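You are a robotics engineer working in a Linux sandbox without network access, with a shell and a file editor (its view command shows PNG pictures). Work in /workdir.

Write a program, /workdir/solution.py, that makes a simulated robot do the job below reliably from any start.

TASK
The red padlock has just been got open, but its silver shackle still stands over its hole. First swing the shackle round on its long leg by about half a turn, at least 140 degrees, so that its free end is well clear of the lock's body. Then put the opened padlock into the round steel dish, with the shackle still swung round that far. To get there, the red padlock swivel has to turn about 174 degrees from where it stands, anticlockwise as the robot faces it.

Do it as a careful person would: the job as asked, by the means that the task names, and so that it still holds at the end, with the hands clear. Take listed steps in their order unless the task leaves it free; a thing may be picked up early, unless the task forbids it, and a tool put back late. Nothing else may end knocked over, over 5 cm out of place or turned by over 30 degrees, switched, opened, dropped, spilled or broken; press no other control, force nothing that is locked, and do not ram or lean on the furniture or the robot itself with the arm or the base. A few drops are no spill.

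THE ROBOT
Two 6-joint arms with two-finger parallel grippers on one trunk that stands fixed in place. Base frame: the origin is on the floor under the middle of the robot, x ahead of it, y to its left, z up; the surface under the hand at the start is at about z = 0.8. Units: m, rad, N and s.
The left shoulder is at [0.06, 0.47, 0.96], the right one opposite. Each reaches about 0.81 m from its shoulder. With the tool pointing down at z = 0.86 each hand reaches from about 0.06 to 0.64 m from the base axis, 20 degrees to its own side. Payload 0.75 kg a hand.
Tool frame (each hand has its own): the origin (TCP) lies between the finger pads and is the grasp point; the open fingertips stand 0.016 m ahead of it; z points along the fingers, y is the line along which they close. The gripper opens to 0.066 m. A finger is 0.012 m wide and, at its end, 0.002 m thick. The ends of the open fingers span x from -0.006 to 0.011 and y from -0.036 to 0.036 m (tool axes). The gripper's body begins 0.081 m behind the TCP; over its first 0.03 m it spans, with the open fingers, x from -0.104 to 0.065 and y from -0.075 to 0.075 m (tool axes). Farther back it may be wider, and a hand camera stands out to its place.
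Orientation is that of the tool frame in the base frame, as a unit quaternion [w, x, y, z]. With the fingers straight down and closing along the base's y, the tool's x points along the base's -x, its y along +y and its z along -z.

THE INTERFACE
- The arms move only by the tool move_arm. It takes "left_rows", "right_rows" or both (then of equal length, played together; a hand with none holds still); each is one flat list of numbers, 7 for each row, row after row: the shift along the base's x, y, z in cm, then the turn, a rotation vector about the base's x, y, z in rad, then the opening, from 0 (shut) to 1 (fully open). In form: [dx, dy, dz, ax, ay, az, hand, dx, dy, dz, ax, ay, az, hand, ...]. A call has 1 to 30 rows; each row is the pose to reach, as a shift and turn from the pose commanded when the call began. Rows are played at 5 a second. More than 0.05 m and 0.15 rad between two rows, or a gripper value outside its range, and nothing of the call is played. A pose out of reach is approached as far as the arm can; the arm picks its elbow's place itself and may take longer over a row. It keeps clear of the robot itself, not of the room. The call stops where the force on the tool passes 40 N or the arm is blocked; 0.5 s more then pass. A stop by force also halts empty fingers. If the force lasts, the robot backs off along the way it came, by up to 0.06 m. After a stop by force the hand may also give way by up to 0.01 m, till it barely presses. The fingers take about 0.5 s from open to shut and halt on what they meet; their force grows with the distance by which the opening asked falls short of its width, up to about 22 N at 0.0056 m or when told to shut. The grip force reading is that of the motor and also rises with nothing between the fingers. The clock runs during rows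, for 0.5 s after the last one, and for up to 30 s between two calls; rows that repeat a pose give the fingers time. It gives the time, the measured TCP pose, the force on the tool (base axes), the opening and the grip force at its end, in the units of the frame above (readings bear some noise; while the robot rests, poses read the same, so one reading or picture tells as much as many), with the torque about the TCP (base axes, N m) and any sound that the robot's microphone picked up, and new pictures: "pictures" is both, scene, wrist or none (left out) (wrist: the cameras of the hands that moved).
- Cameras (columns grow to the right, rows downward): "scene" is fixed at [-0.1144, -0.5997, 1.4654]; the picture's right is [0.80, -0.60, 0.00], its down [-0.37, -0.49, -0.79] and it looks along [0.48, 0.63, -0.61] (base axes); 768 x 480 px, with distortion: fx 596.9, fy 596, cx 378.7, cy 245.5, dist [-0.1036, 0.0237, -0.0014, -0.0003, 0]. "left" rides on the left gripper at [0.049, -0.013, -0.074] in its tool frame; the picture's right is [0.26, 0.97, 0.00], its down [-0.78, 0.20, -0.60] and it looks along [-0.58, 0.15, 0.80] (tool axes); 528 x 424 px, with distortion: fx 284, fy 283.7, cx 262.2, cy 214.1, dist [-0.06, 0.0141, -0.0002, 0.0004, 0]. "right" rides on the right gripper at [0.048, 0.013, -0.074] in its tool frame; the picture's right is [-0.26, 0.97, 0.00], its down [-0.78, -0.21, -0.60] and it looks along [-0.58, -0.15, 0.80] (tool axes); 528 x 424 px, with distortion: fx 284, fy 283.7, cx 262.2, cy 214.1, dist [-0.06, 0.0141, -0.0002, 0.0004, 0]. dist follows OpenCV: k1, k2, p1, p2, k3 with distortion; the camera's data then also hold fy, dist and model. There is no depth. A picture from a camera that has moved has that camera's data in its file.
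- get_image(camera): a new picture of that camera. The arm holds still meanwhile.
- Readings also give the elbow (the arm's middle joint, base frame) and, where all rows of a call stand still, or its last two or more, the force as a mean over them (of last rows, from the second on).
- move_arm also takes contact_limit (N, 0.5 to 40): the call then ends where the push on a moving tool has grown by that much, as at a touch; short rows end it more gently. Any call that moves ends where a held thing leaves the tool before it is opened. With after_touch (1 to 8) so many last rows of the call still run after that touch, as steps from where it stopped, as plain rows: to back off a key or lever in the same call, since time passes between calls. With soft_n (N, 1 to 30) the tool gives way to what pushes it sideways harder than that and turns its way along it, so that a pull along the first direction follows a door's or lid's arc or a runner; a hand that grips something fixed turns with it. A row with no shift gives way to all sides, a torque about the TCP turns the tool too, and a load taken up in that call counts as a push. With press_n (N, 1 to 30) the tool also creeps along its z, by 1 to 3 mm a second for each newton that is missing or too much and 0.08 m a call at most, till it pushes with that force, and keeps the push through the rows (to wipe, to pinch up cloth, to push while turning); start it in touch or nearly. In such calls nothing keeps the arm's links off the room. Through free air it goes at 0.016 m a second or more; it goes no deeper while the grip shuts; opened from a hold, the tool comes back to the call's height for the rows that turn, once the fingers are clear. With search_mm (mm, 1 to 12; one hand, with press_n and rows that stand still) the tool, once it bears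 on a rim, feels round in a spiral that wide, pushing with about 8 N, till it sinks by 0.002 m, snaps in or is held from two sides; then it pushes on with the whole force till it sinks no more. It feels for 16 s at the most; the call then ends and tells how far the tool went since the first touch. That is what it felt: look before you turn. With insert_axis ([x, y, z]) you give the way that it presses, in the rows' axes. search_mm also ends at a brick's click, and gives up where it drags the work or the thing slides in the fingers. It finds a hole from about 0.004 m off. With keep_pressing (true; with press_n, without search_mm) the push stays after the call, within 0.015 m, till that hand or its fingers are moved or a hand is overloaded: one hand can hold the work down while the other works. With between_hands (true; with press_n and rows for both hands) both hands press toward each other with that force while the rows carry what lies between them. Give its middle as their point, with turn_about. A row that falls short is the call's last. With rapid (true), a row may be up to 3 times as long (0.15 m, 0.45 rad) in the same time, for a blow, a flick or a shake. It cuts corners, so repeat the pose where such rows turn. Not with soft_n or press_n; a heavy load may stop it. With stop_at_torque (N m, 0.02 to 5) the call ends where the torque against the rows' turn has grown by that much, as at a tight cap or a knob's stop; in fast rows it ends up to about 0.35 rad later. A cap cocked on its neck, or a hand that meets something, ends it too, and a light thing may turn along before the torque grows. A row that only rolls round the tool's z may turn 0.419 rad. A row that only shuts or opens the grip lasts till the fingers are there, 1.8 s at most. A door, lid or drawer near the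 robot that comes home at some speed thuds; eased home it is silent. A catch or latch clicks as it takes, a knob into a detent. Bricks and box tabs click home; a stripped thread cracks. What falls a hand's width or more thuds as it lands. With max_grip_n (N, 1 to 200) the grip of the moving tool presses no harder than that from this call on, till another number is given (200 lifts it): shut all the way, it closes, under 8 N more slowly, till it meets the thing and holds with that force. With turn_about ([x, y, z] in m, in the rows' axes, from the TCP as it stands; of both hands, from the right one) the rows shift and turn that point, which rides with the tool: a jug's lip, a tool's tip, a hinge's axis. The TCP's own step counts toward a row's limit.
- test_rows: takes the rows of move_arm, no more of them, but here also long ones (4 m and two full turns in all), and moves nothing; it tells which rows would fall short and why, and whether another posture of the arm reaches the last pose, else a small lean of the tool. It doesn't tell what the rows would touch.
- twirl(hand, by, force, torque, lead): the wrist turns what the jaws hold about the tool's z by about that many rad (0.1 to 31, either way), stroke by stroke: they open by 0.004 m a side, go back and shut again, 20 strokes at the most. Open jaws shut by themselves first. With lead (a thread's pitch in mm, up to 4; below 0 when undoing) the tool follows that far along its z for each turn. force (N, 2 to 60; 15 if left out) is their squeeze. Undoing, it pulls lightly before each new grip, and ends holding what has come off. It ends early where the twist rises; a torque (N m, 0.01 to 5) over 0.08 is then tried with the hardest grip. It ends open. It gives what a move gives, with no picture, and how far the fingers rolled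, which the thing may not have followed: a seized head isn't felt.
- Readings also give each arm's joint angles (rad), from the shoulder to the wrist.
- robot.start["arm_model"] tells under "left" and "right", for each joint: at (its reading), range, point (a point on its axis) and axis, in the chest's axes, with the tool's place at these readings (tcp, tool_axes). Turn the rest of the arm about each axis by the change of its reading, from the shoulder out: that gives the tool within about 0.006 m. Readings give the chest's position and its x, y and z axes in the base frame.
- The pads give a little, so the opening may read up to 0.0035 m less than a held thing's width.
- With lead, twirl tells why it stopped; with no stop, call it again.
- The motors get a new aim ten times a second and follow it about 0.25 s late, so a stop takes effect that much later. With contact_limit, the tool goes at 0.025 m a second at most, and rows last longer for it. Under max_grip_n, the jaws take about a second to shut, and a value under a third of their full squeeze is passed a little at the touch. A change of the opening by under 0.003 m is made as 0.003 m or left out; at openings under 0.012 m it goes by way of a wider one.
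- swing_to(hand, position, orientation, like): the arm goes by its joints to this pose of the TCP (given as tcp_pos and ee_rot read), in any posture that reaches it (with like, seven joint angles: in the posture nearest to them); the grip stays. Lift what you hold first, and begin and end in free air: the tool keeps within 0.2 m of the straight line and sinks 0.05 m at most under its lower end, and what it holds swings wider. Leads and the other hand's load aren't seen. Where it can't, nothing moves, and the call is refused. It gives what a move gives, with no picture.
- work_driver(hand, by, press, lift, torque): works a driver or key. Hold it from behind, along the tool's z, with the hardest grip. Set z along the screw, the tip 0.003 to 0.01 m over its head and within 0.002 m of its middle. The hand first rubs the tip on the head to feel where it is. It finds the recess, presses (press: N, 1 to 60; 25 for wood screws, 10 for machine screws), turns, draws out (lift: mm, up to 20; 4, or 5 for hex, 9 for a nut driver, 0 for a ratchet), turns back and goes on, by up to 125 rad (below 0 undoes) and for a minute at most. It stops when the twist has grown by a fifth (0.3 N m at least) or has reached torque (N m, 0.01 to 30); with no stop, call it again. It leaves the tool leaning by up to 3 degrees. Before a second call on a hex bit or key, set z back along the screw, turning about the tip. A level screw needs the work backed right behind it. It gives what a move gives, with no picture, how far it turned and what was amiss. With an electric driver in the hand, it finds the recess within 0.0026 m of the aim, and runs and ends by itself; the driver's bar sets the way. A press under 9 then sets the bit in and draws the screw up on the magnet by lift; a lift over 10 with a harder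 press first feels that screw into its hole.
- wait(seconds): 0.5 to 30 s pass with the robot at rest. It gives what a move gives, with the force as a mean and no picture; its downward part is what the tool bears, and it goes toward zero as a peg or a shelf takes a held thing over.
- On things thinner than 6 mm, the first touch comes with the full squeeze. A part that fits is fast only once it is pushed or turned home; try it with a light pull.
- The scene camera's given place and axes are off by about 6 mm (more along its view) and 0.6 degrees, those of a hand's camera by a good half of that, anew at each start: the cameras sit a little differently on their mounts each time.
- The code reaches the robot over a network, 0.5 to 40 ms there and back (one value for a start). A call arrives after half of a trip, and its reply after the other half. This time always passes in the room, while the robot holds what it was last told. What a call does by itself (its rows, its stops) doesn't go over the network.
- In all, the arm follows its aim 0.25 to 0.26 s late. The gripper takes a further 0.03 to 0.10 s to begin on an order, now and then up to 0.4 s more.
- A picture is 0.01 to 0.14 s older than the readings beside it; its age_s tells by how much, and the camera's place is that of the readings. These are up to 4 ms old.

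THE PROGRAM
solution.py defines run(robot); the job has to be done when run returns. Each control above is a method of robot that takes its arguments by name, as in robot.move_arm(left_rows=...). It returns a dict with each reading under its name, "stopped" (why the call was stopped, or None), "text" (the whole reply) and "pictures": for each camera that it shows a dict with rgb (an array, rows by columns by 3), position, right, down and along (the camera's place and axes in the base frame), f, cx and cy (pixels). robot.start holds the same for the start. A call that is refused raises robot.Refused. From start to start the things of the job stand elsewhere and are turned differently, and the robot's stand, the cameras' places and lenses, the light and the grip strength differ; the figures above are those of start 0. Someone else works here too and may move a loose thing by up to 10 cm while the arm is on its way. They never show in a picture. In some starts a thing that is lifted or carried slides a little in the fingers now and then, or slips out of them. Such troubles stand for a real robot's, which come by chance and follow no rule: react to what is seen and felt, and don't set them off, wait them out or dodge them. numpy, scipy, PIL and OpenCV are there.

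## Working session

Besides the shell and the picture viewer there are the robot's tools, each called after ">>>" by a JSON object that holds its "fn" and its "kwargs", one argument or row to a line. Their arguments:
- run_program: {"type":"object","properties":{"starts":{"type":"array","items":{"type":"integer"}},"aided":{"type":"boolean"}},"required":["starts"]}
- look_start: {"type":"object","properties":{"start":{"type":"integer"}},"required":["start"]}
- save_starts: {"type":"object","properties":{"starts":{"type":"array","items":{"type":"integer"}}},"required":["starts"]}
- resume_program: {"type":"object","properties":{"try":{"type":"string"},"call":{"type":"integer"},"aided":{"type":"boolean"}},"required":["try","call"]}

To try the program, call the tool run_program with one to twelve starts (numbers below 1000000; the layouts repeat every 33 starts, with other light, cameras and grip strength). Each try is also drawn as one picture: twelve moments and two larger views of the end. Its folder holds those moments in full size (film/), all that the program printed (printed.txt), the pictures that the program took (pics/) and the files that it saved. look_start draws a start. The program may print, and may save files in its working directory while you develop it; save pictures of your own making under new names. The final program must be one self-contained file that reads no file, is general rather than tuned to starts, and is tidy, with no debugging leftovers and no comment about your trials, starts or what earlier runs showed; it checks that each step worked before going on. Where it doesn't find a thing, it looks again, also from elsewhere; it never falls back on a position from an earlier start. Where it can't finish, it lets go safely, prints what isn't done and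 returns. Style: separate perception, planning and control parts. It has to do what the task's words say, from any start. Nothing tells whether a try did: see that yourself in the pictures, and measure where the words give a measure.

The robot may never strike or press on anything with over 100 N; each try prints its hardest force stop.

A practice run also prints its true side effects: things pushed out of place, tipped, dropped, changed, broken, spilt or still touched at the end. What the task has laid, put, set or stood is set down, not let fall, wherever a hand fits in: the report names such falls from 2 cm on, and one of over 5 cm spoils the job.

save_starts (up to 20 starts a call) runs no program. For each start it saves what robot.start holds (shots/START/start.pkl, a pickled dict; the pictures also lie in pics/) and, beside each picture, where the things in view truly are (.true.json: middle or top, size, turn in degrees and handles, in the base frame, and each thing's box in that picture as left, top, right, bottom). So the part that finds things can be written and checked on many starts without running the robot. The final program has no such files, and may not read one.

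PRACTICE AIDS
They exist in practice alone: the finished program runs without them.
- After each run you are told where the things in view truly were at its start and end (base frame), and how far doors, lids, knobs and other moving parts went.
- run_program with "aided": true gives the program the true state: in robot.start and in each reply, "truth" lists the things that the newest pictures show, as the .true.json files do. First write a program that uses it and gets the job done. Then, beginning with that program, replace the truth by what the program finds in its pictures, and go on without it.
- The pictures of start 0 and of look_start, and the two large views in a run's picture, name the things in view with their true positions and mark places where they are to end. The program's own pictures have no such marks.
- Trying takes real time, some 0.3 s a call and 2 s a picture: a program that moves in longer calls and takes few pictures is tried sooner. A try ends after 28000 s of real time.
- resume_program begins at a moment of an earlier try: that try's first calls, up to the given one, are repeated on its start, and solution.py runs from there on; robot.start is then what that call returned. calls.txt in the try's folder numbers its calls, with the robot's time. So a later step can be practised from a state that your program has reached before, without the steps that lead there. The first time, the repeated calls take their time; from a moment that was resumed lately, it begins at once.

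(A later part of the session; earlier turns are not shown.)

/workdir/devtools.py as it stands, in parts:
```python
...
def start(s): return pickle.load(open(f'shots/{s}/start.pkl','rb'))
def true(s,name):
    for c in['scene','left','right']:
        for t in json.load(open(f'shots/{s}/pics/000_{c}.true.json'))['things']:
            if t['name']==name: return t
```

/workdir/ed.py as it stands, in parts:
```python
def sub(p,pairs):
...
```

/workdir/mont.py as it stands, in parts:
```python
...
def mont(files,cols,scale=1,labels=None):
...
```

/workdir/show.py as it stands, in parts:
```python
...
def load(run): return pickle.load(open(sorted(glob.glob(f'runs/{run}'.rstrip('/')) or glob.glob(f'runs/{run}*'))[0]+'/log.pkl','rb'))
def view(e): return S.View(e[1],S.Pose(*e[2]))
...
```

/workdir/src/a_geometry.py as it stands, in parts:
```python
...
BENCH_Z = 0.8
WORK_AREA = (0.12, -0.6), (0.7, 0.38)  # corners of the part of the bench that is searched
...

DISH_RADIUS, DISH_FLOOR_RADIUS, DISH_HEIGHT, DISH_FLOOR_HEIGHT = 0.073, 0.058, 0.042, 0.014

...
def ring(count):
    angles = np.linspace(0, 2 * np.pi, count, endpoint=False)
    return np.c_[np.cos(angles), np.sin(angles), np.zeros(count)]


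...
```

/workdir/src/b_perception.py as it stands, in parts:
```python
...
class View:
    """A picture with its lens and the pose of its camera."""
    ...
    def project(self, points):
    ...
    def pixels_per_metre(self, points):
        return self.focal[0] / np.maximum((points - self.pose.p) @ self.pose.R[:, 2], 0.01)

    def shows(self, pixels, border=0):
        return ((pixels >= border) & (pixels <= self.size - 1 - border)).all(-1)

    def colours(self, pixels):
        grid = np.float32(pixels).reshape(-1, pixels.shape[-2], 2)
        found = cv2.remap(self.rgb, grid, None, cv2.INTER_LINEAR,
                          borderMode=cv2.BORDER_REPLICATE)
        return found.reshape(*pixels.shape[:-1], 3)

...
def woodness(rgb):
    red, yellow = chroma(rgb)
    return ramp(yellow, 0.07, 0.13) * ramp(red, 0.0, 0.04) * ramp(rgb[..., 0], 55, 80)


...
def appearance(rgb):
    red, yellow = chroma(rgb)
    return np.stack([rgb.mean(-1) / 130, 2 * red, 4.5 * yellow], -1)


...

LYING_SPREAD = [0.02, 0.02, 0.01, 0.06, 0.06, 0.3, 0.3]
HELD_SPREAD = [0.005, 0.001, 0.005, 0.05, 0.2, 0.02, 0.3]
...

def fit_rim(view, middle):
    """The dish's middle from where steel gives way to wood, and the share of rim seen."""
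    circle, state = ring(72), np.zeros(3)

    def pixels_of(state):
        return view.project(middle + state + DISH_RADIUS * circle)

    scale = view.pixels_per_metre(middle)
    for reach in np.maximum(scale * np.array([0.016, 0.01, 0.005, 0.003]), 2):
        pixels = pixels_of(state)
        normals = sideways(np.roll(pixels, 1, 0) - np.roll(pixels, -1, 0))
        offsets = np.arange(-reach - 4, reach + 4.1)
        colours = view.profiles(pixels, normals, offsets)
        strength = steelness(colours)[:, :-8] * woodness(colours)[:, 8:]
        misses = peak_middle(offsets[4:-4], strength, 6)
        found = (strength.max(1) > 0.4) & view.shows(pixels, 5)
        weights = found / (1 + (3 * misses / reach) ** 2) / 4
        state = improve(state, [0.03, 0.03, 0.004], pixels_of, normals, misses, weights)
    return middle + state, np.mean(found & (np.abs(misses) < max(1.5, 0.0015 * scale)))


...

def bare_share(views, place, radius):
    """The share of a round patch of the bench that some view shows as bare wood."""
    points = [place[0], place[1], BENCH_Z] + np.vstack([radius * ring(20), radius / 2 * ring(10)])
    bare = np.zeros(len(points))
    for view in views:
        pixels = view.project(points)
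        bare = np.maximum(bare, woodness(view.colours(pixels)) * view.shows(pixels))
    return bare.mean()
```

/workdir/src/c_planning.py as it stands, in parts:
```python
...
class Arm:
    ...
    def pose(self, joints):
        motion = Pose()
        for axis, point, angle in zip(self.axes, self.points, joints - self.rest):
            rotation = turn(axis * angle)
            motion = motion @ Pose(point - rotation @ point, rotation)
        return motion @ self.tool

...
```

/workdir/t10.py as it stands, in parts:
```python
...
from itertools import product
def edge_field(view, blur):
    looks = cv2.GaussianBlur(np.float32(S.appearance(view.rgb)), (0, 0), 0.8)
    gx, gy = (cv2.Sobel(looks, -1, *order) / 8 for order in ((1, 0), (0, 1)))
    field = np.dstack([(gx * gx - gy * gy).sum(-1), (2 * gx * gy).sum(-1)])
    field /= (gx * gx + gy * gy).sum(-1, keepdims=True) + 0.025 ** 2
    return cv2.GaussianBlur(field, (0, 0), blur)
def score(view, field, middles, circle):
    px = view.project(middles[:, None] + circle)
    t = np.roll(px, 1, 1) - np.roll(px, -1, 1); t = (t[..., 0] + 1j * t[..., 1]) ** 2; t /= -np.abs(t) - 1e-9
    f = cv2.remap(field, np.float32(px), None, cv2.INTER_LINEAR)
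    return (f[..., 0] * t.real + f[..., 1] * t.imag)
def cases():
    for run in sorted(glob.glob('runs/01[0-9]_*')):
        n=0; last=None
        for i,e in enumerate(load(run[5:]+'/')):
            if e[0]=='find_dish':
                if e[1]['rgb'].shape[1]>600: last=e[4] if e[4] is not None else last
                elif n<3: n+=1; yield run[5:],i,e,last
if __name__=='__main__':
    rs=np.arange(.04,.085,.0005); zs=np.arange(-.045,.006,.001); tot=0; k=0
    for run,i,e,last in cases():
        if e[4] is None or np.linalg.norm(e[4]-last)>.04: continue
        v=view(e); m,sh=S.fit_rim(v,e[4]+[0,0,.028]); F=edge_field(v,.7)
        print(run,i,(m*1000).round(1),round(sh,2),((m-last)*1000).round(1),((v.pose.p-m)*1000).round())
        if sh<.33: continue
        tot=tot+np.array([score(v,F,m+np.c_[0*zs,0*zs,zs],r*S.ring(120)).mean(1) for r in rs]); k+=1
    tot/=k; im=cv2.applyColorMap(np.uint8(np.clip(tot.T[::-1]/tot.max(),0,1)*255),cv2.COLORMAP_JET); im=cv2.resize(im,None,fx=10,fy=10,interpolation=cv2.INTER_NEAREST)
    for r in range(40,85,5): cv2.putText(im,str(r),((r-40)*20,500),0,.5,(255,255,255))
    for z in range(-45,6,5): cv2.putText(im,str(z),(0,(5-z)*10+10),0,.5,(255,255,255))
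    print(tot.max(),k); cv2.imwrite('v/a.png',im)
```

View /workdir/v/a.png

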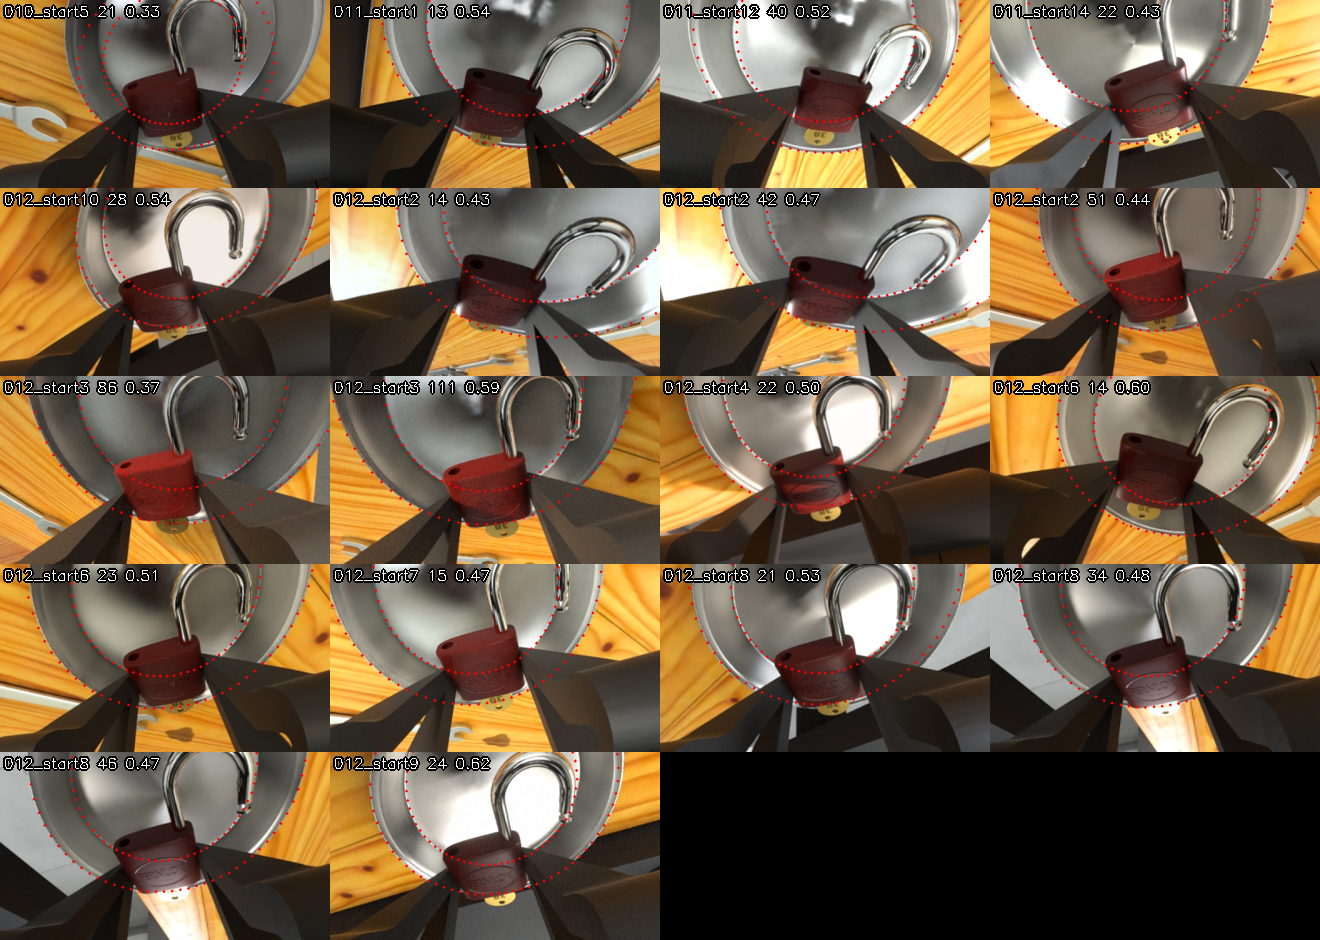

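```bash
cd /workdir; python - <<'EOF'
from ed import sub
sub('a_geometry.py',[("DISH_RADIUS, DISH_FLOOR_RADIUS, DISH_HEIGHT, DISH_FLOOR_HEIGHT = 0.073, 0.058, 0.042, 0.014",
"DISH_RADIUS, DISH_HEIGHT = 0.073, 0.042\nDISH_FLOOR_RADIUS, DISH_FLOOR_HEIGHT = 0.061, 0.014\nDISH_DEPTH = DISH_HEIGHT - DISH_FLOOR_HEIGHT")])
sub('b_perception.py',[(("def fit_rim(view, middle):","def bare_share("),'''def edge_field(view, blur):
    """Per pixel: the direction across an edge with its angle doubled, longer where clearer."""
    looks = cv2.GaussianBlur(np.float32(appearance(view.rgb)), (0, 0), 0.8)
    x, y = (cv2.Sobel(looks, -1, *order) / 8 for order in ((1, 0), (0, 1)))
    field = np.dstack([(x * x - y * y).sum(-1), (2 * x * y).sum(-1)])
    field /= (x * x + y * y).sum(-1, keepdims=True) + 0.025 ** 2
    return cv2.GaussianBlur(field, (0, 0), blur)


def dish_support(view, field, wood, floor, changes):
    """How well the rim and the floor's edge show, for some shifts and tilts of the dish."""
    def along(circle, image):
        points = floor + changes[:, None, :3] + circle
        points[..., 2] += changes[:, 3:] @ circle[:, :2].T
        pixels = np.float32(view.project(points))
        return pixels, cv2.remap(image, pixels, None, cv2.INTER_LINEAR)

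    rim = DISH_RADIUS * ring(60) + [0, 0, DISH_DEPTH]
    support = -along(rim[::2] * [0.93, 0.93, 1], wood)[1].mean(1)
    for circle in (rim, DISH_FLOOR_RADIUS * ring(60)):
        pixels, edges = along(circle, field)
        run = ((np.roll(pixels, 1, 1) - np.roll(pixels, -1, 1)) @ [1, 1j]) ** 2
        support -= (edges @ [1, -1j] * run / (np.abs(run) + 1e-9)).real.mean(1)
    return support - ((changes[:, 2:] / [0.04, 0.4, 0.4]) ** 2).sum(1)


def fit_dish(view, floor):
    """The middle of the dish's floor, within a few centimetres of a guess, and its support."""
    wood = np.float32(woodness(view.rgb))
    blur = max(0.001 * view.pixels_per_metre(floor), 0.8)
    rough, fine = edge_field(view, 1.3 * blur), edge_field(view, 0.7 * blur)
    across, up = np.arange(-36, 37, 2) / 1000, np.arange(-9, 10, 3) / 1000
    grid = np.array(list(product(across, across, up, [0], [0])))
    steps = np.array(list(product((-1, 0, 1), repeat=5))) * [0.001, 0.001, 0.001, 0.015, 0.015]
    chances, fits = dish_support(view, rough, wood, floor, grid), []
    for _ in range(5):
        best = grid[chances.argmax()]
        chances[np.linalg.norm(grid[:, :2] - best[:2], axis=1) < 0.005] = -np.inf
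        for field, scale in 3 * [(rough, 1)] + 3 * [(fine, 0.6)]:
            support = dish_support(view, field, wood, floor, best + scale * steps)
            best = best + scale * steps[support.argmax()]
        fits.append((floor + best[:3], support.max()))
    return max(fits, key=lambda fit: fit[1])


def steel_places(view):
    """Places on the bench where a dish-sized patch of steel shows, likeliest first."""
    cell = 0.004
    x, y = np.meshgrid(*(np.arange(low, high, cell) for low, high in zip(*WORK_AREA)))
    points = np.stack([x, y, np.full_like(x, BENCH_Z + DISH_HEIGHT)], -1)
    pixels, sight = view.project(points), view.pose.p - points
    shown = view.shows(pixels) & (sight[..., 2] > 0.4 * np.linalg.norm(sight, axis=-1))
    steel, wood = (np.float32(kind(view.colours(pixels)) * shown) for kind in (steelness, woodness))
    steps = np.arange(-24, 25) * cell
    radius = np.hypot(steps, steps[:, None]) / DISH_RADIUS
    disc, band = np.float32(radius < 0.92), np.float32((radius > 1.08) & (radius < 1.3))
    inside = cv2.filter2D(steel - wood, -1, disc / disc.sum())
    score = np.maximum(inside, 0) * cv2.filter2D(wood, -1, band / band.sum())
    for _ in range(3):
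        if score.max() > 0.03:
            best = points.reshape(-1, 3)[score.argmax()]
            score[np.linalg.norm(points - best, axis=-1) < 0.06] = 0
            yield best - [0, 0, DISH_DEPTH]


def find_dish(view, guess=None):
    """The middle of the dish's floor, or None."""
    guesses = steel_places(view) if guess is None else [guess]
    fits = [fit_dish(view, np.r_[place[:2], BENCH_Z + DISH_FLOOR_HEIGHT]) for place in guesses]
    floor, support = max(fits, key=lambda fit: fit[1], default=(None, 0))
    return floor if support > DISH_SUPPORT else None


def bare_share('''),("LYING_SPREAD = [","DISH_SUPPORT = 0.3\nLYING_SPREAD = [")])
EOF
cat ed.py; grep -n "def bare_share" src/*.py
cat > t11.py <<'EOF'
from t10 import *
ims=[];lab=[]
def dd(v,e,m):
    im=e['rgb'][...,::-1].copy()
    for r,z in((.073,.028),(.061,0)):
        for u in v.project(m+[0,0,z]+r*S.ring(60)): cv2.circle(im,tuple(int(np.clip(t,-9,2000)) for t in u),2,(0,0,255),-1)
    return im
for run,i,e,last in cases():
    last=np.r_[last[:2],.814]
    v=view(e); t=time.time(); m,s=S.fit_dish(v,last); print(run,i,((m-last)*1000).round(),round(s,2),'old',None if e[4] is None else ((e[4]-last)*1000).round(), round(time.time()-t,2), 'off 6cm', [round(S.fit_dish(v,last+d)[1],2) for d in .06*S.ring(4)])
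    ims.append(dd(v,e[1],m)[:300]); lab.append(f'{run} {i} {s:.2f}')
cv2.imwrite('v/a.png',mont([cv2.resize(i,None,fx=.625,fy=.625,interpolation=cv2.INTER_AREA) for i in ims],4,1,lab))
for s in range(33):
    st=start(s); T=np.array(true(s,[t['name'] for t in json.load(open(f'shots/{s}/pics/000_scene.true.json'))['things'] if 'dish' in t['name']][0])['middle']); out=[]
    for c,p in st['pictures'].items():
        v=S.View(p); out.append(c[0]+': '+' '.join(f'{s_:.2f}({1000*np.linalg.norm((m-T)[:2]):.0f},{1000*(m[2]-.814):.0f})' for m,s_ in [S.fit_dish(v,g) for g in S.steel_places(v)]))
    print(s,' | '.join(out))
EOF
python t11.py
```

```text
def sub(p,pairs):
    p='/workdir/src/'+p; s=open(p).read()
    for a,b in pairs:
        if isinstance(a,tuple): i=s.index(a[0]); j=s.index(a[1],i) if a[1] else len(s); s=s[:i]+b+s[j:]
        else:
            assert a in s,a
            s=s.replace(a,b)
    open(p,'w').write(s)
src/b_perception.py:453:def bare_share(def bare_share(views, place, radius):Traceback (most recent call last):
  File "/workdir/t11.py", line 1, in <module>
    from t10 import *
  File "/workdir/t10.py", line 1, in <module>
    from show import *
  File "/workdir/show.py", line 1, in <module>
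    from devtools import *
  File "/workdir/devtools.py", line 4, in <module>
    exec(compile(''.join(open(f).read() for f in sorted(glob.glob('src/[a-e]_*.py'))),'solution_src','exec'),S.__dict__)
         ~~~~~~~^^^^^^^^^^^^^^^^^^^^^^^^^^^^^^^^^^^^^^^^^^^^^^^^^^^^^^^^^^^^^^^^^^^^^^^^^^^^^^^^^^^^^^^^^^^^
  File "solution_src", line 583
    def bare_share(def bare_share(views, place, radius):
                   ^^^
SyntaxError: invalid syntax
```

```bash
cd /workdir; sed -i 's/def bare_share(def bare_share(/def bare_share(/' src/b_perception.py; python t11.py
```

```text
010_start5 21 [-6.  6.  5.] 0.59 old [ -6.   6. -12.] 0.59 off 6cm [np.float64(0.22), np.float64(0.25), np.float64(0.16), np.float64(0.23)]
011_start1 13 [-6. -4.  5.] 0.55 old [-6. -0.  0.] 0.31 off 6cm [np.float64(0.41), np.float64(0.21), np.float64(0.14), np.float64(0.28)]
011_start12 40 [-14.  -2.   2.] 0.63 old [-12.  -1.   0.] 0.39 off 6cm [np.float64(0.27), np.float64(0.23), np.float64(0.25), np.float64(0.25)]
011_start14 22 [ 2. 19.  5.] 0.48 old [ 4. 19.  0.] 0.3 off 6cm [np.float64(0.25), np.float64(0.48), np.float64(0.3), np.float64(0.19)]
012_start10 28 [-4. -8. -2.] 0.62 old [-5. -7.  0.] 0.6 off 6cm [np.float64(0.09), np.float64(0.07), np.float64(0.35), np.float64(0.36)]
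012_start2 14 [ 4. 11. -2.] 0.51 old None 0.47 off 6cm [np.float64(0.34), np.float64(0.4), np.float64(0.18), np.float64(0.11)]
012_start2 42 [ 6. 12. -1.] 0.59 old [ 146. -436.    0.] 0.38 off 6cm [np.float64(0.32), np.float64(0.45), np.float64(0.24), np.float64(0.13)]
012_start2 51 [4. 7. 3.] 0.51 old [2. 7. 0.] 0.6 off 6cm [np.float64(0.28), np.float64(0.29), np.float64(0.11), np.float64(0.21)]
012_start3 86 [-6. -9.  2.] 0.42 old [277. 400.   0.] 0.46 off 6cm [np.float64(0.25), np.float64(0.17), np.float64(0.17), np.float64(0.23)]
012_start3 111 [-7. -9.  3.] 0.69 old [-7. -8.  0.] 0.31 off 6cm [np.float64(0.09), np.float64(0.18), np.float64(0.26), np.float64(0.17)]
012_start4 22 [ 6.  0. -3.] 0.58 old [ 6. -1.  0.] 0.5 off 6cm [np.float64(0.4), np.float64(0.15), np.float64(0.28), np.float64(0.25)]
012_start6 14 [  4. -13.   3.] 0.71 old [ 109. -431.    0.] 0.52 off 6cm [np.float64(0.49), np.float64(0.14), np.float64(0.11), np.float64(0.48)]
012_start6 23 [ 0. -1.  2.] 0.58 old [-1. -1.  0.] 0.56 off 6cm [np.float64(0.23), np.float64(0.21), np.float64(0.18), np.float64(0.23)]
012_start7 15 [ 8. -9. -4.] 0.5 old [  3. -10.   0.] 0.42 off 6cm [np.float64(0.12), np.float64(0.11), np.float64(0.16), np.float64(0.24)]
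012_start8 21 [4. 3. 2.] 0.61 old None 0.4 off 6cm [np.float64(0.15), np.float64(0.1), np.float64(0.27), np.float64(0.24)]
012_start8 34 [ 4. -1.  3.] 0.56 old None 0.36 off 6cm [np.float64(0.22), np.float64(0.21), np.float64(0.29), np.float64(0.34)]
012_start8 46 [ 3. -1.  3.] 0.55 old None 0.37 off 6cm [np.float64(0.22), np.float64(0.21), np.float64(0.3), np.float64(0.31)]
012_start9 24 [-7.  7. -1.] 0.73 old [-4.  3.  0.] 0.27 off 6cm [np.float64(0.13), np.float64(0.12), np.float64(0.51), np.float64(0.28)]Traceback (most recent call last):
  File "/workdir/t11.py", line 14, in <module>
    st=start(s); T=np.array(true(s,[t['name'] for t in json.load(open(f'shots/{s}/pics/000_scene.true.json'))['things'] if 'dish' in t['name']][0])['middle']); out=[]
                            ~~~~~~~~~~~~~~~~~~~~~~~~~~~~~~~~~~~~~~~~~~~~~~~~~~~~~~~~~~~~~~~~~~~~~~~~~~~~~~~~~~~~~~~~~~~~~~~~~~~~~~~~~~~~~~~~~~~~~~~^^^^^^^^^^
KeyError: 'middle'
```

```bash
cd /workdir; python - <<'EOF'
import json
print([t for t in json.load(open('shots/0/pics/000_scene.true.json'))['things'] if 'dish' in t['name']])
from ed import sub
sub('b_perception.py',[("np.arange(-36, 37, 2) / 1000, np.arange(-9, 10, 3) / 1000\n    grid","np.arange(-105, 106, 3) / 1000, [-0.006, 0, 0.006]\n    grid"),
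("edge_field(view, 1.3 * blur)","edge_field(view, 1.5 * blur)"),("for _ in range(5):\n        best = grid","for _ in range(8):\n        best = grid"),
("for field, scale in 3 * [(rough, 1)]","for field, scale in 4 * [(rough, 1)]"),("within a few centimetres of","within a hand's width of")])
EOF
python - <<'EOF'
s=open('/workdir/t11.py').read()
s=s.replace("[round(S.fit_dish(v,last+d)[1],2) for d in .06*S.ring(4)]","' '.join(f'{q:.2f}({1000*np.linalg.norm(p-m):.0f})' for p,q in [S.fit_dish(v,last+d) for d in .06*S.ring(4)])").replace("['middle']","['pos']")
open('/workdir/t11.py','w').write(s)
EOF
```

```text
[{'name': 'steel parts dish', 'centre': [0.284, -0.211, 0.821], 'size': [0.15, 0.146, 0.042], 'yaw': -33.0, 'tilt': 0, 'foot_top_z': [0.8, 0.842], 'box': [378, 320, 448, 410]}]
```

```bash
cd /workdir; sed -i "s/\['pos'\]/['centre']/" t11.py; python t11.py
```

```text
010_start5 21 [-7.  5.  4.] 0.59 old [ -6.   6. -12.] 0.89 off 6cm 0.62(2) 0.61(2) 0.55(0) 0.57(0)
011_start1 13 [-6. -4.  5.] 0.55 old [-6. -0.  0.] 0.54 off 6cm 0.57(1) 0.50(1) 0.52(0) 0.58(0)
011_start12 40 [-14.  -2.   2.] 0.63 old [-12.  -1.   0.] 0.51 off 6cm 0.64(0) 0.57(0) 0.62(0) 0.67(1)
011_start14 22 [ 2. 19.  5.] 0.48 old [ 4. 19.  0.] 0.51 off 6cm 0.40(4) 0.49(0) 0.53(0) 0.48(0)
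012_start10 28 [-4. -8. -2.] 0.62 old [-5. -7.  0.] 0.47 off 6cm 0.59(1) 0.64(3) 0.64(0) 0.61(1)
012_start2 14 [ 4. 12. -1.] 0.51 old None 0.68 off 6cm 0.53(2) 0.45(1) 0.48(2) 0.54(2)
012_start2 42 [ 6. 13. -1.] 0.59 old [ 146. -436.    0.] 0.88 off 6cm 0.61(1) 0.52(0) 0.55(0) 0.62(1)
012_start2 51 [5. 7. 3.] 0.51 old [2. 7. 0.] 0.61 off 6cm 0.54(1) 0.53(0) 0.46(0) 0.48(0)
012_start3 86 [-5. -8.  3.] 0.43 old [277. 400.   0.] 0.55 off 6cm 0.45(1) 0.46(0) 0.40(6) 0.39(0)
012_start3 111 [-7. -9.  3.] 0.69 old [-7. -8.  0.] 0.62 off 6cm 0.72(0) 0.70(0) 0.61(0) 0.67(0)
012_start4 22 [ 5. -1. -3.] 0.58 old [ 6. -1.  0.] 0.49 off 6cm 0.52(1) 0.58(0) 0.59(0) 0.57(0)
012_start6 14 [  4. -13.   3.] 0.71 old [ 109. -431.    0.] 0.6 off 6cm 0.73(0) 0.66(0) 0.68(1) 0.73(1)
012_start6 23 [ 1. -1.  2.] 0.57 old [-1. -1.  0.] 0.73 off 6cm 0.61(0) 0.57(2) 0.52(0) 0.54(0)
012_start7 15 [ 2. -8. -3.] 0.48 old [  3. -10.   0.] 0.7 off 6cm 0.54(7) 0.53(7) 0.46(1) 0.47(1)
012_start8 21 [4. 3. 2.] 0.61 old None 0.71 off 6cm 0.58(1) 0.62(0) 0.63(0) 0.60(0)
012_start8 34 [ 4. -1.  3.] 0.56 old None 0.46 off 6cm 0.55(0) 0.51(2) 0.56(0) 0.58(0)
012_start8 46 [ 3. -1.  3.] 0.55 old None 0.47 off 6cm 0.54(0) 0.49(2) 0.55(0) 0.57(1)
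012_start9 24 [-7.  7. -1.] 0.73 old [-4.  3.  0.] 0.47 off 6cm 0.66(0) 0.74(0) 0.76(0) 0.72(0)
0 s: 0.78(13,2) 0.14(204,0) 0.61(473,-1) | r: 0.64(8,2) 0.08(663,0) 0.35(450,-2) | l: 0.23(602,0)
1 s: 1.69(6,4) 1.69(6,4) 0.55(444,-1) | r: 0.93(1,5) 0.93(1,5) | l: 
2 s: 1.67(8,3) 0.47(359,-0) 0.42(204,-2) | r: 1.62(15,3) 0.08(607,-0) 0.07(599,2) | l: 0.94(23,-3) 0.95(23,-3) 0.11(452,1)
3 s: 1.44(11,7) 0.44(499,0) 0.44(241,0) | r: 1.88(18,7) 0.34(311,-1) 0.17(305,-1) | l: 0.17(749,2) 0.12(437,0) 0.12(437,0)
4 s: 1.54(6,4) 0.15(217,0) 0.15(220,-0) | r: 1.90(19,4) 0.29(323,-0) 0.29(323,-0) | l: 
5 s: 1.78(6,6) 1.78(6,6) 1.78(6,6) | r: 1.55(19,-2) 1.55(19,-2) 1.55(20,0) | l: 
6 s: 1.57(6,2) 0.53(291,-2) 0.37(340,-1) | r: 1.91(8,4) 1.91(8,4) 0.18(289,0) | l: 0.97(34,5) 0.97(34,5) 0.97(34,5)
7 s: 1.55(3,6) 0.59(619,4) 1.55(3,6) | r: 1.78(19,9) 0.13(245,0) 0.33(255,-1) | l: 0.18(758,-0) 0.21(652,-4) 0.21(651,-3)
8 s: 1.53(1,5) 0.42(263,-1) 0.54(247,-2) | r: 1.64(7,11) 1.63(7,10) 1.63(7,11) | l: 0.10(508,0) 0.22(780,-2) 0.10(508,0)
9 s: 1.63(7,3) 0.41(460,-2) 1.63(7,3) | r: 0.40(370,1) 0.40(462,4) | l: 
10 s: 1.71(17,5) 1.71(17,5) 0.49(227,1) | r: 1.82(23,-0) 1.82(23,-1) 0.16(174,0) | l: 0.11(596,-0) 0.11(596,-0)
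11 s: 1.56(12,5) 0.44(545,-0) 0.67(665,-2) | r: 1.31(6,10) 1.31(6,10) 1.31(6,10) | l: 0.20(577,-1) 0.19(441,-3) 0.20(577,-1)
12 s: 1.68(15,1) 0.53(608,0) 0.53(581,2) | r: 1.74(12,-2) 0.17(326,-0) 1.74(12,-2) | l: 0.99(9,0) 0.16(393,0) 0.16(393,0)
13 s: 1.49(5,2) 0.74(592,-1) 1.49(5,2) | r: 1.89(26,4) 0.21(297,-0) 1.88(26,4) | l: 0.41(19,-2) 0.10(454,1)
14 s: 1.58(14,1) 0.70(571,-2) 0.70(571,-2) | r: 1.14(15,12) 0.07(603,-4) 0.23(199,1) | l: 0.26(632,-4) 0.09(485,0)
15 s: 1.69(10,7) 0.46(210,-1) 0.52(545,-2) | r: 1.86(11,8) 1.87(11,8) 1.85(11,8) | l: 0.11(463,0) 0.13(366,-1)
16 s: 1.68(3,5) 0.65(612,-1) 0.65(612,-1) | r: 1.90(10,3) 0.19(331,-1) 0.19(331,-1) | l: 0.11(426,1) 0.61(20,-0) 0.25(610,1)
17 s: 1.38(8,-0) 1.38(8,-0) 0.42(302,-1) | r: 0.50(10,-1) | l: 
18 s: 1.51(15,3) -0.19(600,-3) 0.35(49,3) | r: 1.70(21,12) 1.70(21,12) 1.69(21,12) | l: 0.87(13,3) 0.14(497,1) 0.14(497,1)
19 s: 1.72(4,6) 0.59(688,0) 0.43(341,-3) | r: 1.88(5,6) 1.87(5,6) 1.88(5,6) | l: 
20 s: 1.46(7,2) 0.60(623,-3) 1.46(7,2) | r: 1.13(5,3) 1.12(5,4) 1.12(5,3) | l: 0.17(735,1) 0.10(371,1) 0.17(777,3)
21 s: 1.73(10,4) 0.69(711,-2) 0.48(575,-1) | r: 1.89(7,5) 0.24(268,-2) 0.21(244,-0) | l: 0.21(492,3) 0.21(492,3) 0.22(722,2)
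22 s: 1.42(11,1) 0.43(457,0) 0.34(383,-2) | r: 1.87(20,5) 0.13(262,-0) 1.86(20,6) | l: 0.19(487,2) 0.20(632,0) 0.20(632,0)
23 s: 1.71(9,6) 0.37(229,-0) 0.39(221,1) | r: 1.70(6,8) 1.69(6,8) 0.15(250,-1) | l: 0.10(493,1) 0.10(494,-0)
24 s: 1.51(7,1) 0.57(345,3) 1.51(7,1) | r: 1.14(11,6) 1.14(11,6) 1.14(11,6) | l: 0.11(591,-0) 0.11(591,-1) 0.11(591,-0)
25 s: 1.73(9,2) 0.43(366,0) 0.32(188,-0) | r: 1.66(2,5) 1.65(2,4) 1.65(2,4) | l: 0.15(546,-1) 0.15(546,-1) 0.15(546,-1)
26 s: 1.68(9,-0) 0.22(383,-1) 0.20(191,-0) | r: 1.38(12,0) 0.07(653,-2) 1.38(12,0) | l: 0.39(24,-1) 0.10(448,-0) 0.10(448,-1)
27 s: 1.64(4,3) 0.71(695,0) 0.45(407,0) | r: 1.75(5,11) 1.74(5,11) 1.76(6,11) | l: 
28 s: 1.64(10,7) 0.39(361,0) 0.37(575,0) | r: 1.85(7,2) 0.28(259,-1) 0.27(240,-1) | l: 0.10(478,0) 0.19(684,-1) 0.19(681,-1)
29 s: 1.81(4,1) 0.69(751,-1) 1.81(4,1) | r: 1.86(22,4) 1.86(22,4) 0.30(206,-1) | l: 
30 s: 1.70(10,1) 0.30(450,0) 0.41(342,7) | r: 1.85(29,5) 0.14(207,1) 0.14(207,1) | l: 0.13(590,0) 0.13(590,0) 0.13(590,0)
31 s: 1.54(14,2) 0.64(518,-0) 0.33(586,0) | r: 1.81(21,8) 0.12(560,0) 1.81(21,8) | l: 0.26(647,1) 0.55(20,1) 0.22(498,-3)
32 s: 1.57(4,3) 1.57(4,3) 0.45(484,0) | r: 1.90(2,6) 1.89(2,6) 1.90(2,6) | l: 
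```

```bash
cd /workdir; python - <<'EOF'
from ed import sub
sub('b_perception.py',[(("def find_dish(view, guess=None):","def bare_share("),'''def find_dish(view, guess=None, least=0.9):
    """The middle of the dish's floor, or None; ask for less support if it is partly hidden."""
    guesses = steel_places(view) if guess is None else [guess]
    fits = [fit_dish(view, np.r_[place[:2], BENCH_Z + DISH_FLOOR_HEIGHT]) for place in guesses]
    floor, support = max(fits, key=lambda fit: fit[1], default=(None, 0))
    return np.r_[floor[:2], BENCH_Z + DISH_FLOOR_HEIGHT] if support > least else None


'''),("DISH_SUPPORT = 0.3\n","")])
EOF
for r in runs/011_start1 runs/011_start12 runs/011_start14 runs/012_start10 runs/012_start2 runs/012_start3 runs/012_start4 runs/012_start6 runs/012_start7 runs/012_start9; do echo $r; grep -A2 "lay_in_dish/lay_down" $r/trace.txt | tail -5 | cut -c1-170; done
```

```text
runs/011_start1
64 lay_in_dish/lay_down left n4 p[ 274. -109.  842.] err[-0.5 -2.2 -3.2][-0.3  0.   0.1] F[ 3. -7.  4.] gap 0.037 
66 lay_in_dish/lay_down left n2 p[ 274. -109.  836.] err[-0.5 -2.5  8.1][-1.  -0.2  0. ] F[  5. -19.  14.] gap 0.037 
70 lay_in_dish/lay_down left n8 p[261. -93. 891.] err[-5.2 -0.7 -0.1][-0.4  1.4 -0.1] F[ 10. -27.  -3.] gap 0.05 
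   [14] follow_lying_lock: p[ 274.1 -106.3  825.4] x[-0.35  0.93 -0.09] z[-0.    0.09  1.  ] phi 153 b 0.69 w 0.52 (0.1s)
73 let_go left n10 p[254. -80. 974.] err[ 0.1 -2.4  4.9][0.1 0.  0.1] F[ 0.  0. -8.] gap 0.05 
runs/011_start12
165 lay_in_dish/lay_down left n3 p[350. -45. 858.] err[-0.3  0.7  5.1][-0.2 -0.2 -0.3] F[ 3. -5.  4.] gap 0.037 
166 lay_in_dish/lay_down left n3 p[350. -48. 846.] err[-1.3 -2.2 10.8][-0.9 -0.4 -0. ] F[-10.  18.  -1.] gap 0.0 stopped in row 4 (left hand): the held thing left the too
Looking again, as the lock slipped out of the fingers.
169 let_go left n10 p[339. -40. 926.] err[-2.6 -3.2  1.3][-2.9 -1.3  0.6] F[-1.  2. -9.] gap 0.0 
runs/011_start14
113 lay_in_dish/lay_down right n5 p[ 374. -134.  846.] err[-0.1 -0.6 -0.3][-0.2  0.1  0.1] F[3. 2. 4.] gap 0.0374 
114 lay_in_dish/lay_down right n3 p[ 373. -134.  837.] err[-0.8 -1.   7.8][ 0.3 -0.4  0.1] F[ 6.  4. 18.] gap 0.0372 
118 lay_in_dish/lay_down right n8 p[ 388. -127.  891.] err[-0.9  0.6 -0.7][ 0.3 -0.1 -0.4] F[-15. -13.  -2.] gap 0.0502 
   [23] follow_lying_lock: p[ 366.  -130.8  812.8] x[ 1.    0.   -0.05] z[0.05 0.01 1.  ] phi 176 b 0.71 w 0.34 (0.1s)
121 let_go right n10 p[ 404. -120.  970.] err[1.9 0.8 0.5][-0.2  0.1  0. ] F[-19. -17.  -7.] gap 0.0502 
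runs/012_start10
114 lay_in_dish/lay_down right n5 p[ 334. -338.  839.] err[-3.5 -1.3 -5.4][-0.3  1.   0.1] F[3. 3. 5.] gap 0.0371 
116 lay_in_dish/lay_down right n2 p[ 336. -338.  833.] err[-1.4 -1.4  6.2][0.3 0.3 0.7] F[-1. -3. 28.] gap 0.0371 
119 lay_in_dish/lay_down right n8 p[ 355. -342.  896.] err[3.7 0.7 5.9][ 0.1 -0.2  0.6] F[-1.  1. -9.] gap 0.05 
   [29] follow_lying_lock: p[ 335.9 -333.7  821.9] x[ 0.94 -0.35 -0.01] z[-0.01 -0.07  1.  ] phi 161 b 0.70 w 0.66 (0.1s)
122 let_go right n10 p[ 370. -347.  975.] err[1.2 1.3 0.9][ 0.3  0.4 -0.2] F[-0.  0. -9.] gap 0.05 
runs/012_start2
160 lay_in_dish/lay_down right n4 p[382. -79. 844.] err[-2.4 -1.   0.1][ 0.1 -0.1 -0.1] F[2. 2. 5.] gap 0.0371 
162 lay_in_dish/lay_down right n3 p[383. -76. 832.] err[-0.9  1.5  5.2][ 0.5 -0.2  0.5] F[-8. -7.  8.] gap 0.0371 
166 lay_in_dish/lay_down right n8 p[374. -88. 897.] err[1.9 2.2 7.2][ 0.6 -0.1 -0.3] F[ 8. 11. -4.] gap 0.0499 
   [52] follow_lying_lock: p[381.8 -75.2 820.4] x[-0.7  -0.72  0.05] z[0.04 0.03 1.  ] phi 166 b 0.76 w 0.44 (0.1s)
169 let_go right n10 p[ 364. -101.  975.] err[1.1 0.3 1.2][ 0.1 -0.2 -0.1] F[ 1.  1. -8.] gap 0.0499 
runs/012_start3
286 lay_in_dish/lay_down right n5 p[ 380. -198.  844.] err[-1.   0.8  0.4][-0.   0.1 -0.2] F[3. 3. 5.] gap 0.0371 
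287 lay_in_dish/lay_down right n3 p[ 381. -197.  832.] err[0.2 1.1 5.6][ 0.3 -0.1  0.5] F[-1.  2. 17.] gap 0.0371 
291 lay_in_dish/lay_down right n8 p[ 370. -203.  894.] err[-1.2  0.   2.7][ 0.  -0.4  0.4] F[ -0.  -0. -10.] gap 0.0499 
   [112] follow_lying_lock: p[ 377.  -195.8  820. ] x[-0.93 -0.38  0.03] z[ 0.05 -0.03  1.  ] phi 173 b 0.74 w 0.51 (0.1s)
293 let_go right n10 p[ 361. -209.  975.] err[ 0.5 -1.4  2.2][ 0.1 -0.1 -0.4] F[ 2.  0. -9.] gap 0.0499 
runs/012_start4
95 lay_in_dish/lay_down right n5 p[ 317. -185.  838.] err[-1.2 -2.3 -6.3][-0.8  0.6 -0.2] F[3. 2. 4.] gap 0.0374 
96 lay_in_dish/lay_down right n2 p[ 318. -184.  829.] err[-0.5 -1.1  1.9][-0.2 -0.  -0.2] F[1. 0. 9.] gap 0.0374 
100 lay_in_dish/lay_down right n8 p[ 339. -182.  895.] err[1.7 1.1 5.6][ 0.2 -0.   0.2] F[-2. -1. -8.] gap 0.0502 
   [23] follow_lying_lock: p[ 322.  -185.4  815.5] x[ 1.   -0.02  0.05] z[-0.05 -0.02  1.  ] phi 169 b 0.70 w 0.73 (0.1s)
103 let_go right n10 p[ 357. -180.  971.] err[ 0.1  1.9 -1.3][-0.   0.1  0. ] F[-1. -0. -9.] gap 0.0502 
runs/012_start6
103 lay_in_dish/lay_down right n5 p[353. -98. 844.] err[-2.1 -1.1  0. ][-0.3 -0.3  0.8] F[1. 4. 5.] gap 0.0372 
105 lay_in_dish/lay_down right n3 p[356. -96. 832.] err[0.6 0.3 4.8][ 0.4 -0.1 -0.1] F[-1.  0. 11.] gap 0.0372 
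109 lay_in_dish/lay_down right n8 p[ 347. -109.  895.] err[ 2.5 -0.6  4.9][ 0.5 -0.2 -0.3] F[10. 14. -5.] gap 0.0502 
   [24] follow_lying_lock: p[354.5 -94.7 820.3] x[-0.7  -0.71  0.03] z[0.02 0.02 1.  ] phi 168 b 0.74 w 0.61 (0.1s)
112 let_go right n10 p[ 339. -120.  974.] err[2.5 1.6 1.7][-0.2 -0.  -0.6] F[  1.   1. -10.] gap 0.0502 
runs/012_start7
72 lay_in_dish/lay_down right n5 p[ 373. -201.  843.] err[-5.1  3.7 -1.1][ 1.4  1.4 -0.4] F[3. 1. 5.] gap 0.0369 
73 lay_in_dish/lay_down right n3 p[ 378. -203.  830.] err[-0.6  1.9  3. ][ 0.7 -0.3 -0.3] F[ 1.  0. 12.] gap 0.0369 
77 lay_in_dish/lay_down right n8 p[ 369. -217.  894.] err[-0.5 -0.3  2.9][ 0.1 -0.  -0.5] F[-1.  1. -9.] gap 0.0499 
   [16] follow_lying_lock: p[ 379.9 -208.3  816.9] x[-0.71 -0.7   0.02] z[-0.04  0.06  1.  ] phi 166 b 0.73 w 0.48 (0.1s)
80 let_go right n10 p[ 361. -229.  974.] err[ 2.1 -0.8  1.8][-0.  -0.5 -0.2] F[ 0.  1. -8.] gap 0.0499 
runs/012_start9
105 lay_in_dish/lay_down right n5 p[ 266. -249.  843.] err[-1.  -1.5 -1. ][-0.5  0.1 -0.3] F[3. 3. 5.] gap 0.0369 
106 lay_in_dish/lay_down right n3 p[ 268. -248.  832.] err[ 0.4 -0.1  4.4][ 0.2 -0.2 -0.2] F[ 2.  2. 17.] gap 0.0369 
110 lay_in_dish/lay_down right n8 p[ 288. -246.  894.] err[1.7 2.3 4.8][0.3 0.2 0.3] F[ -2.  -1. -10.] gap 0.0502 
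   [25] follow_lying_lock: p[ 268.9 -246.6  819.3] x[ 1.   -0.01  0.02] z[-0.02 -0.02  1.  ] phi 173 b 0.69 w 0.87 (0.1s)
113 let_go right n10 p[ 308. -245.  971.] err[1.3 1.5 0.4][ 0.1  0.  -0. ] F[ -2.  -0. -10.] gap 0.0502 
```

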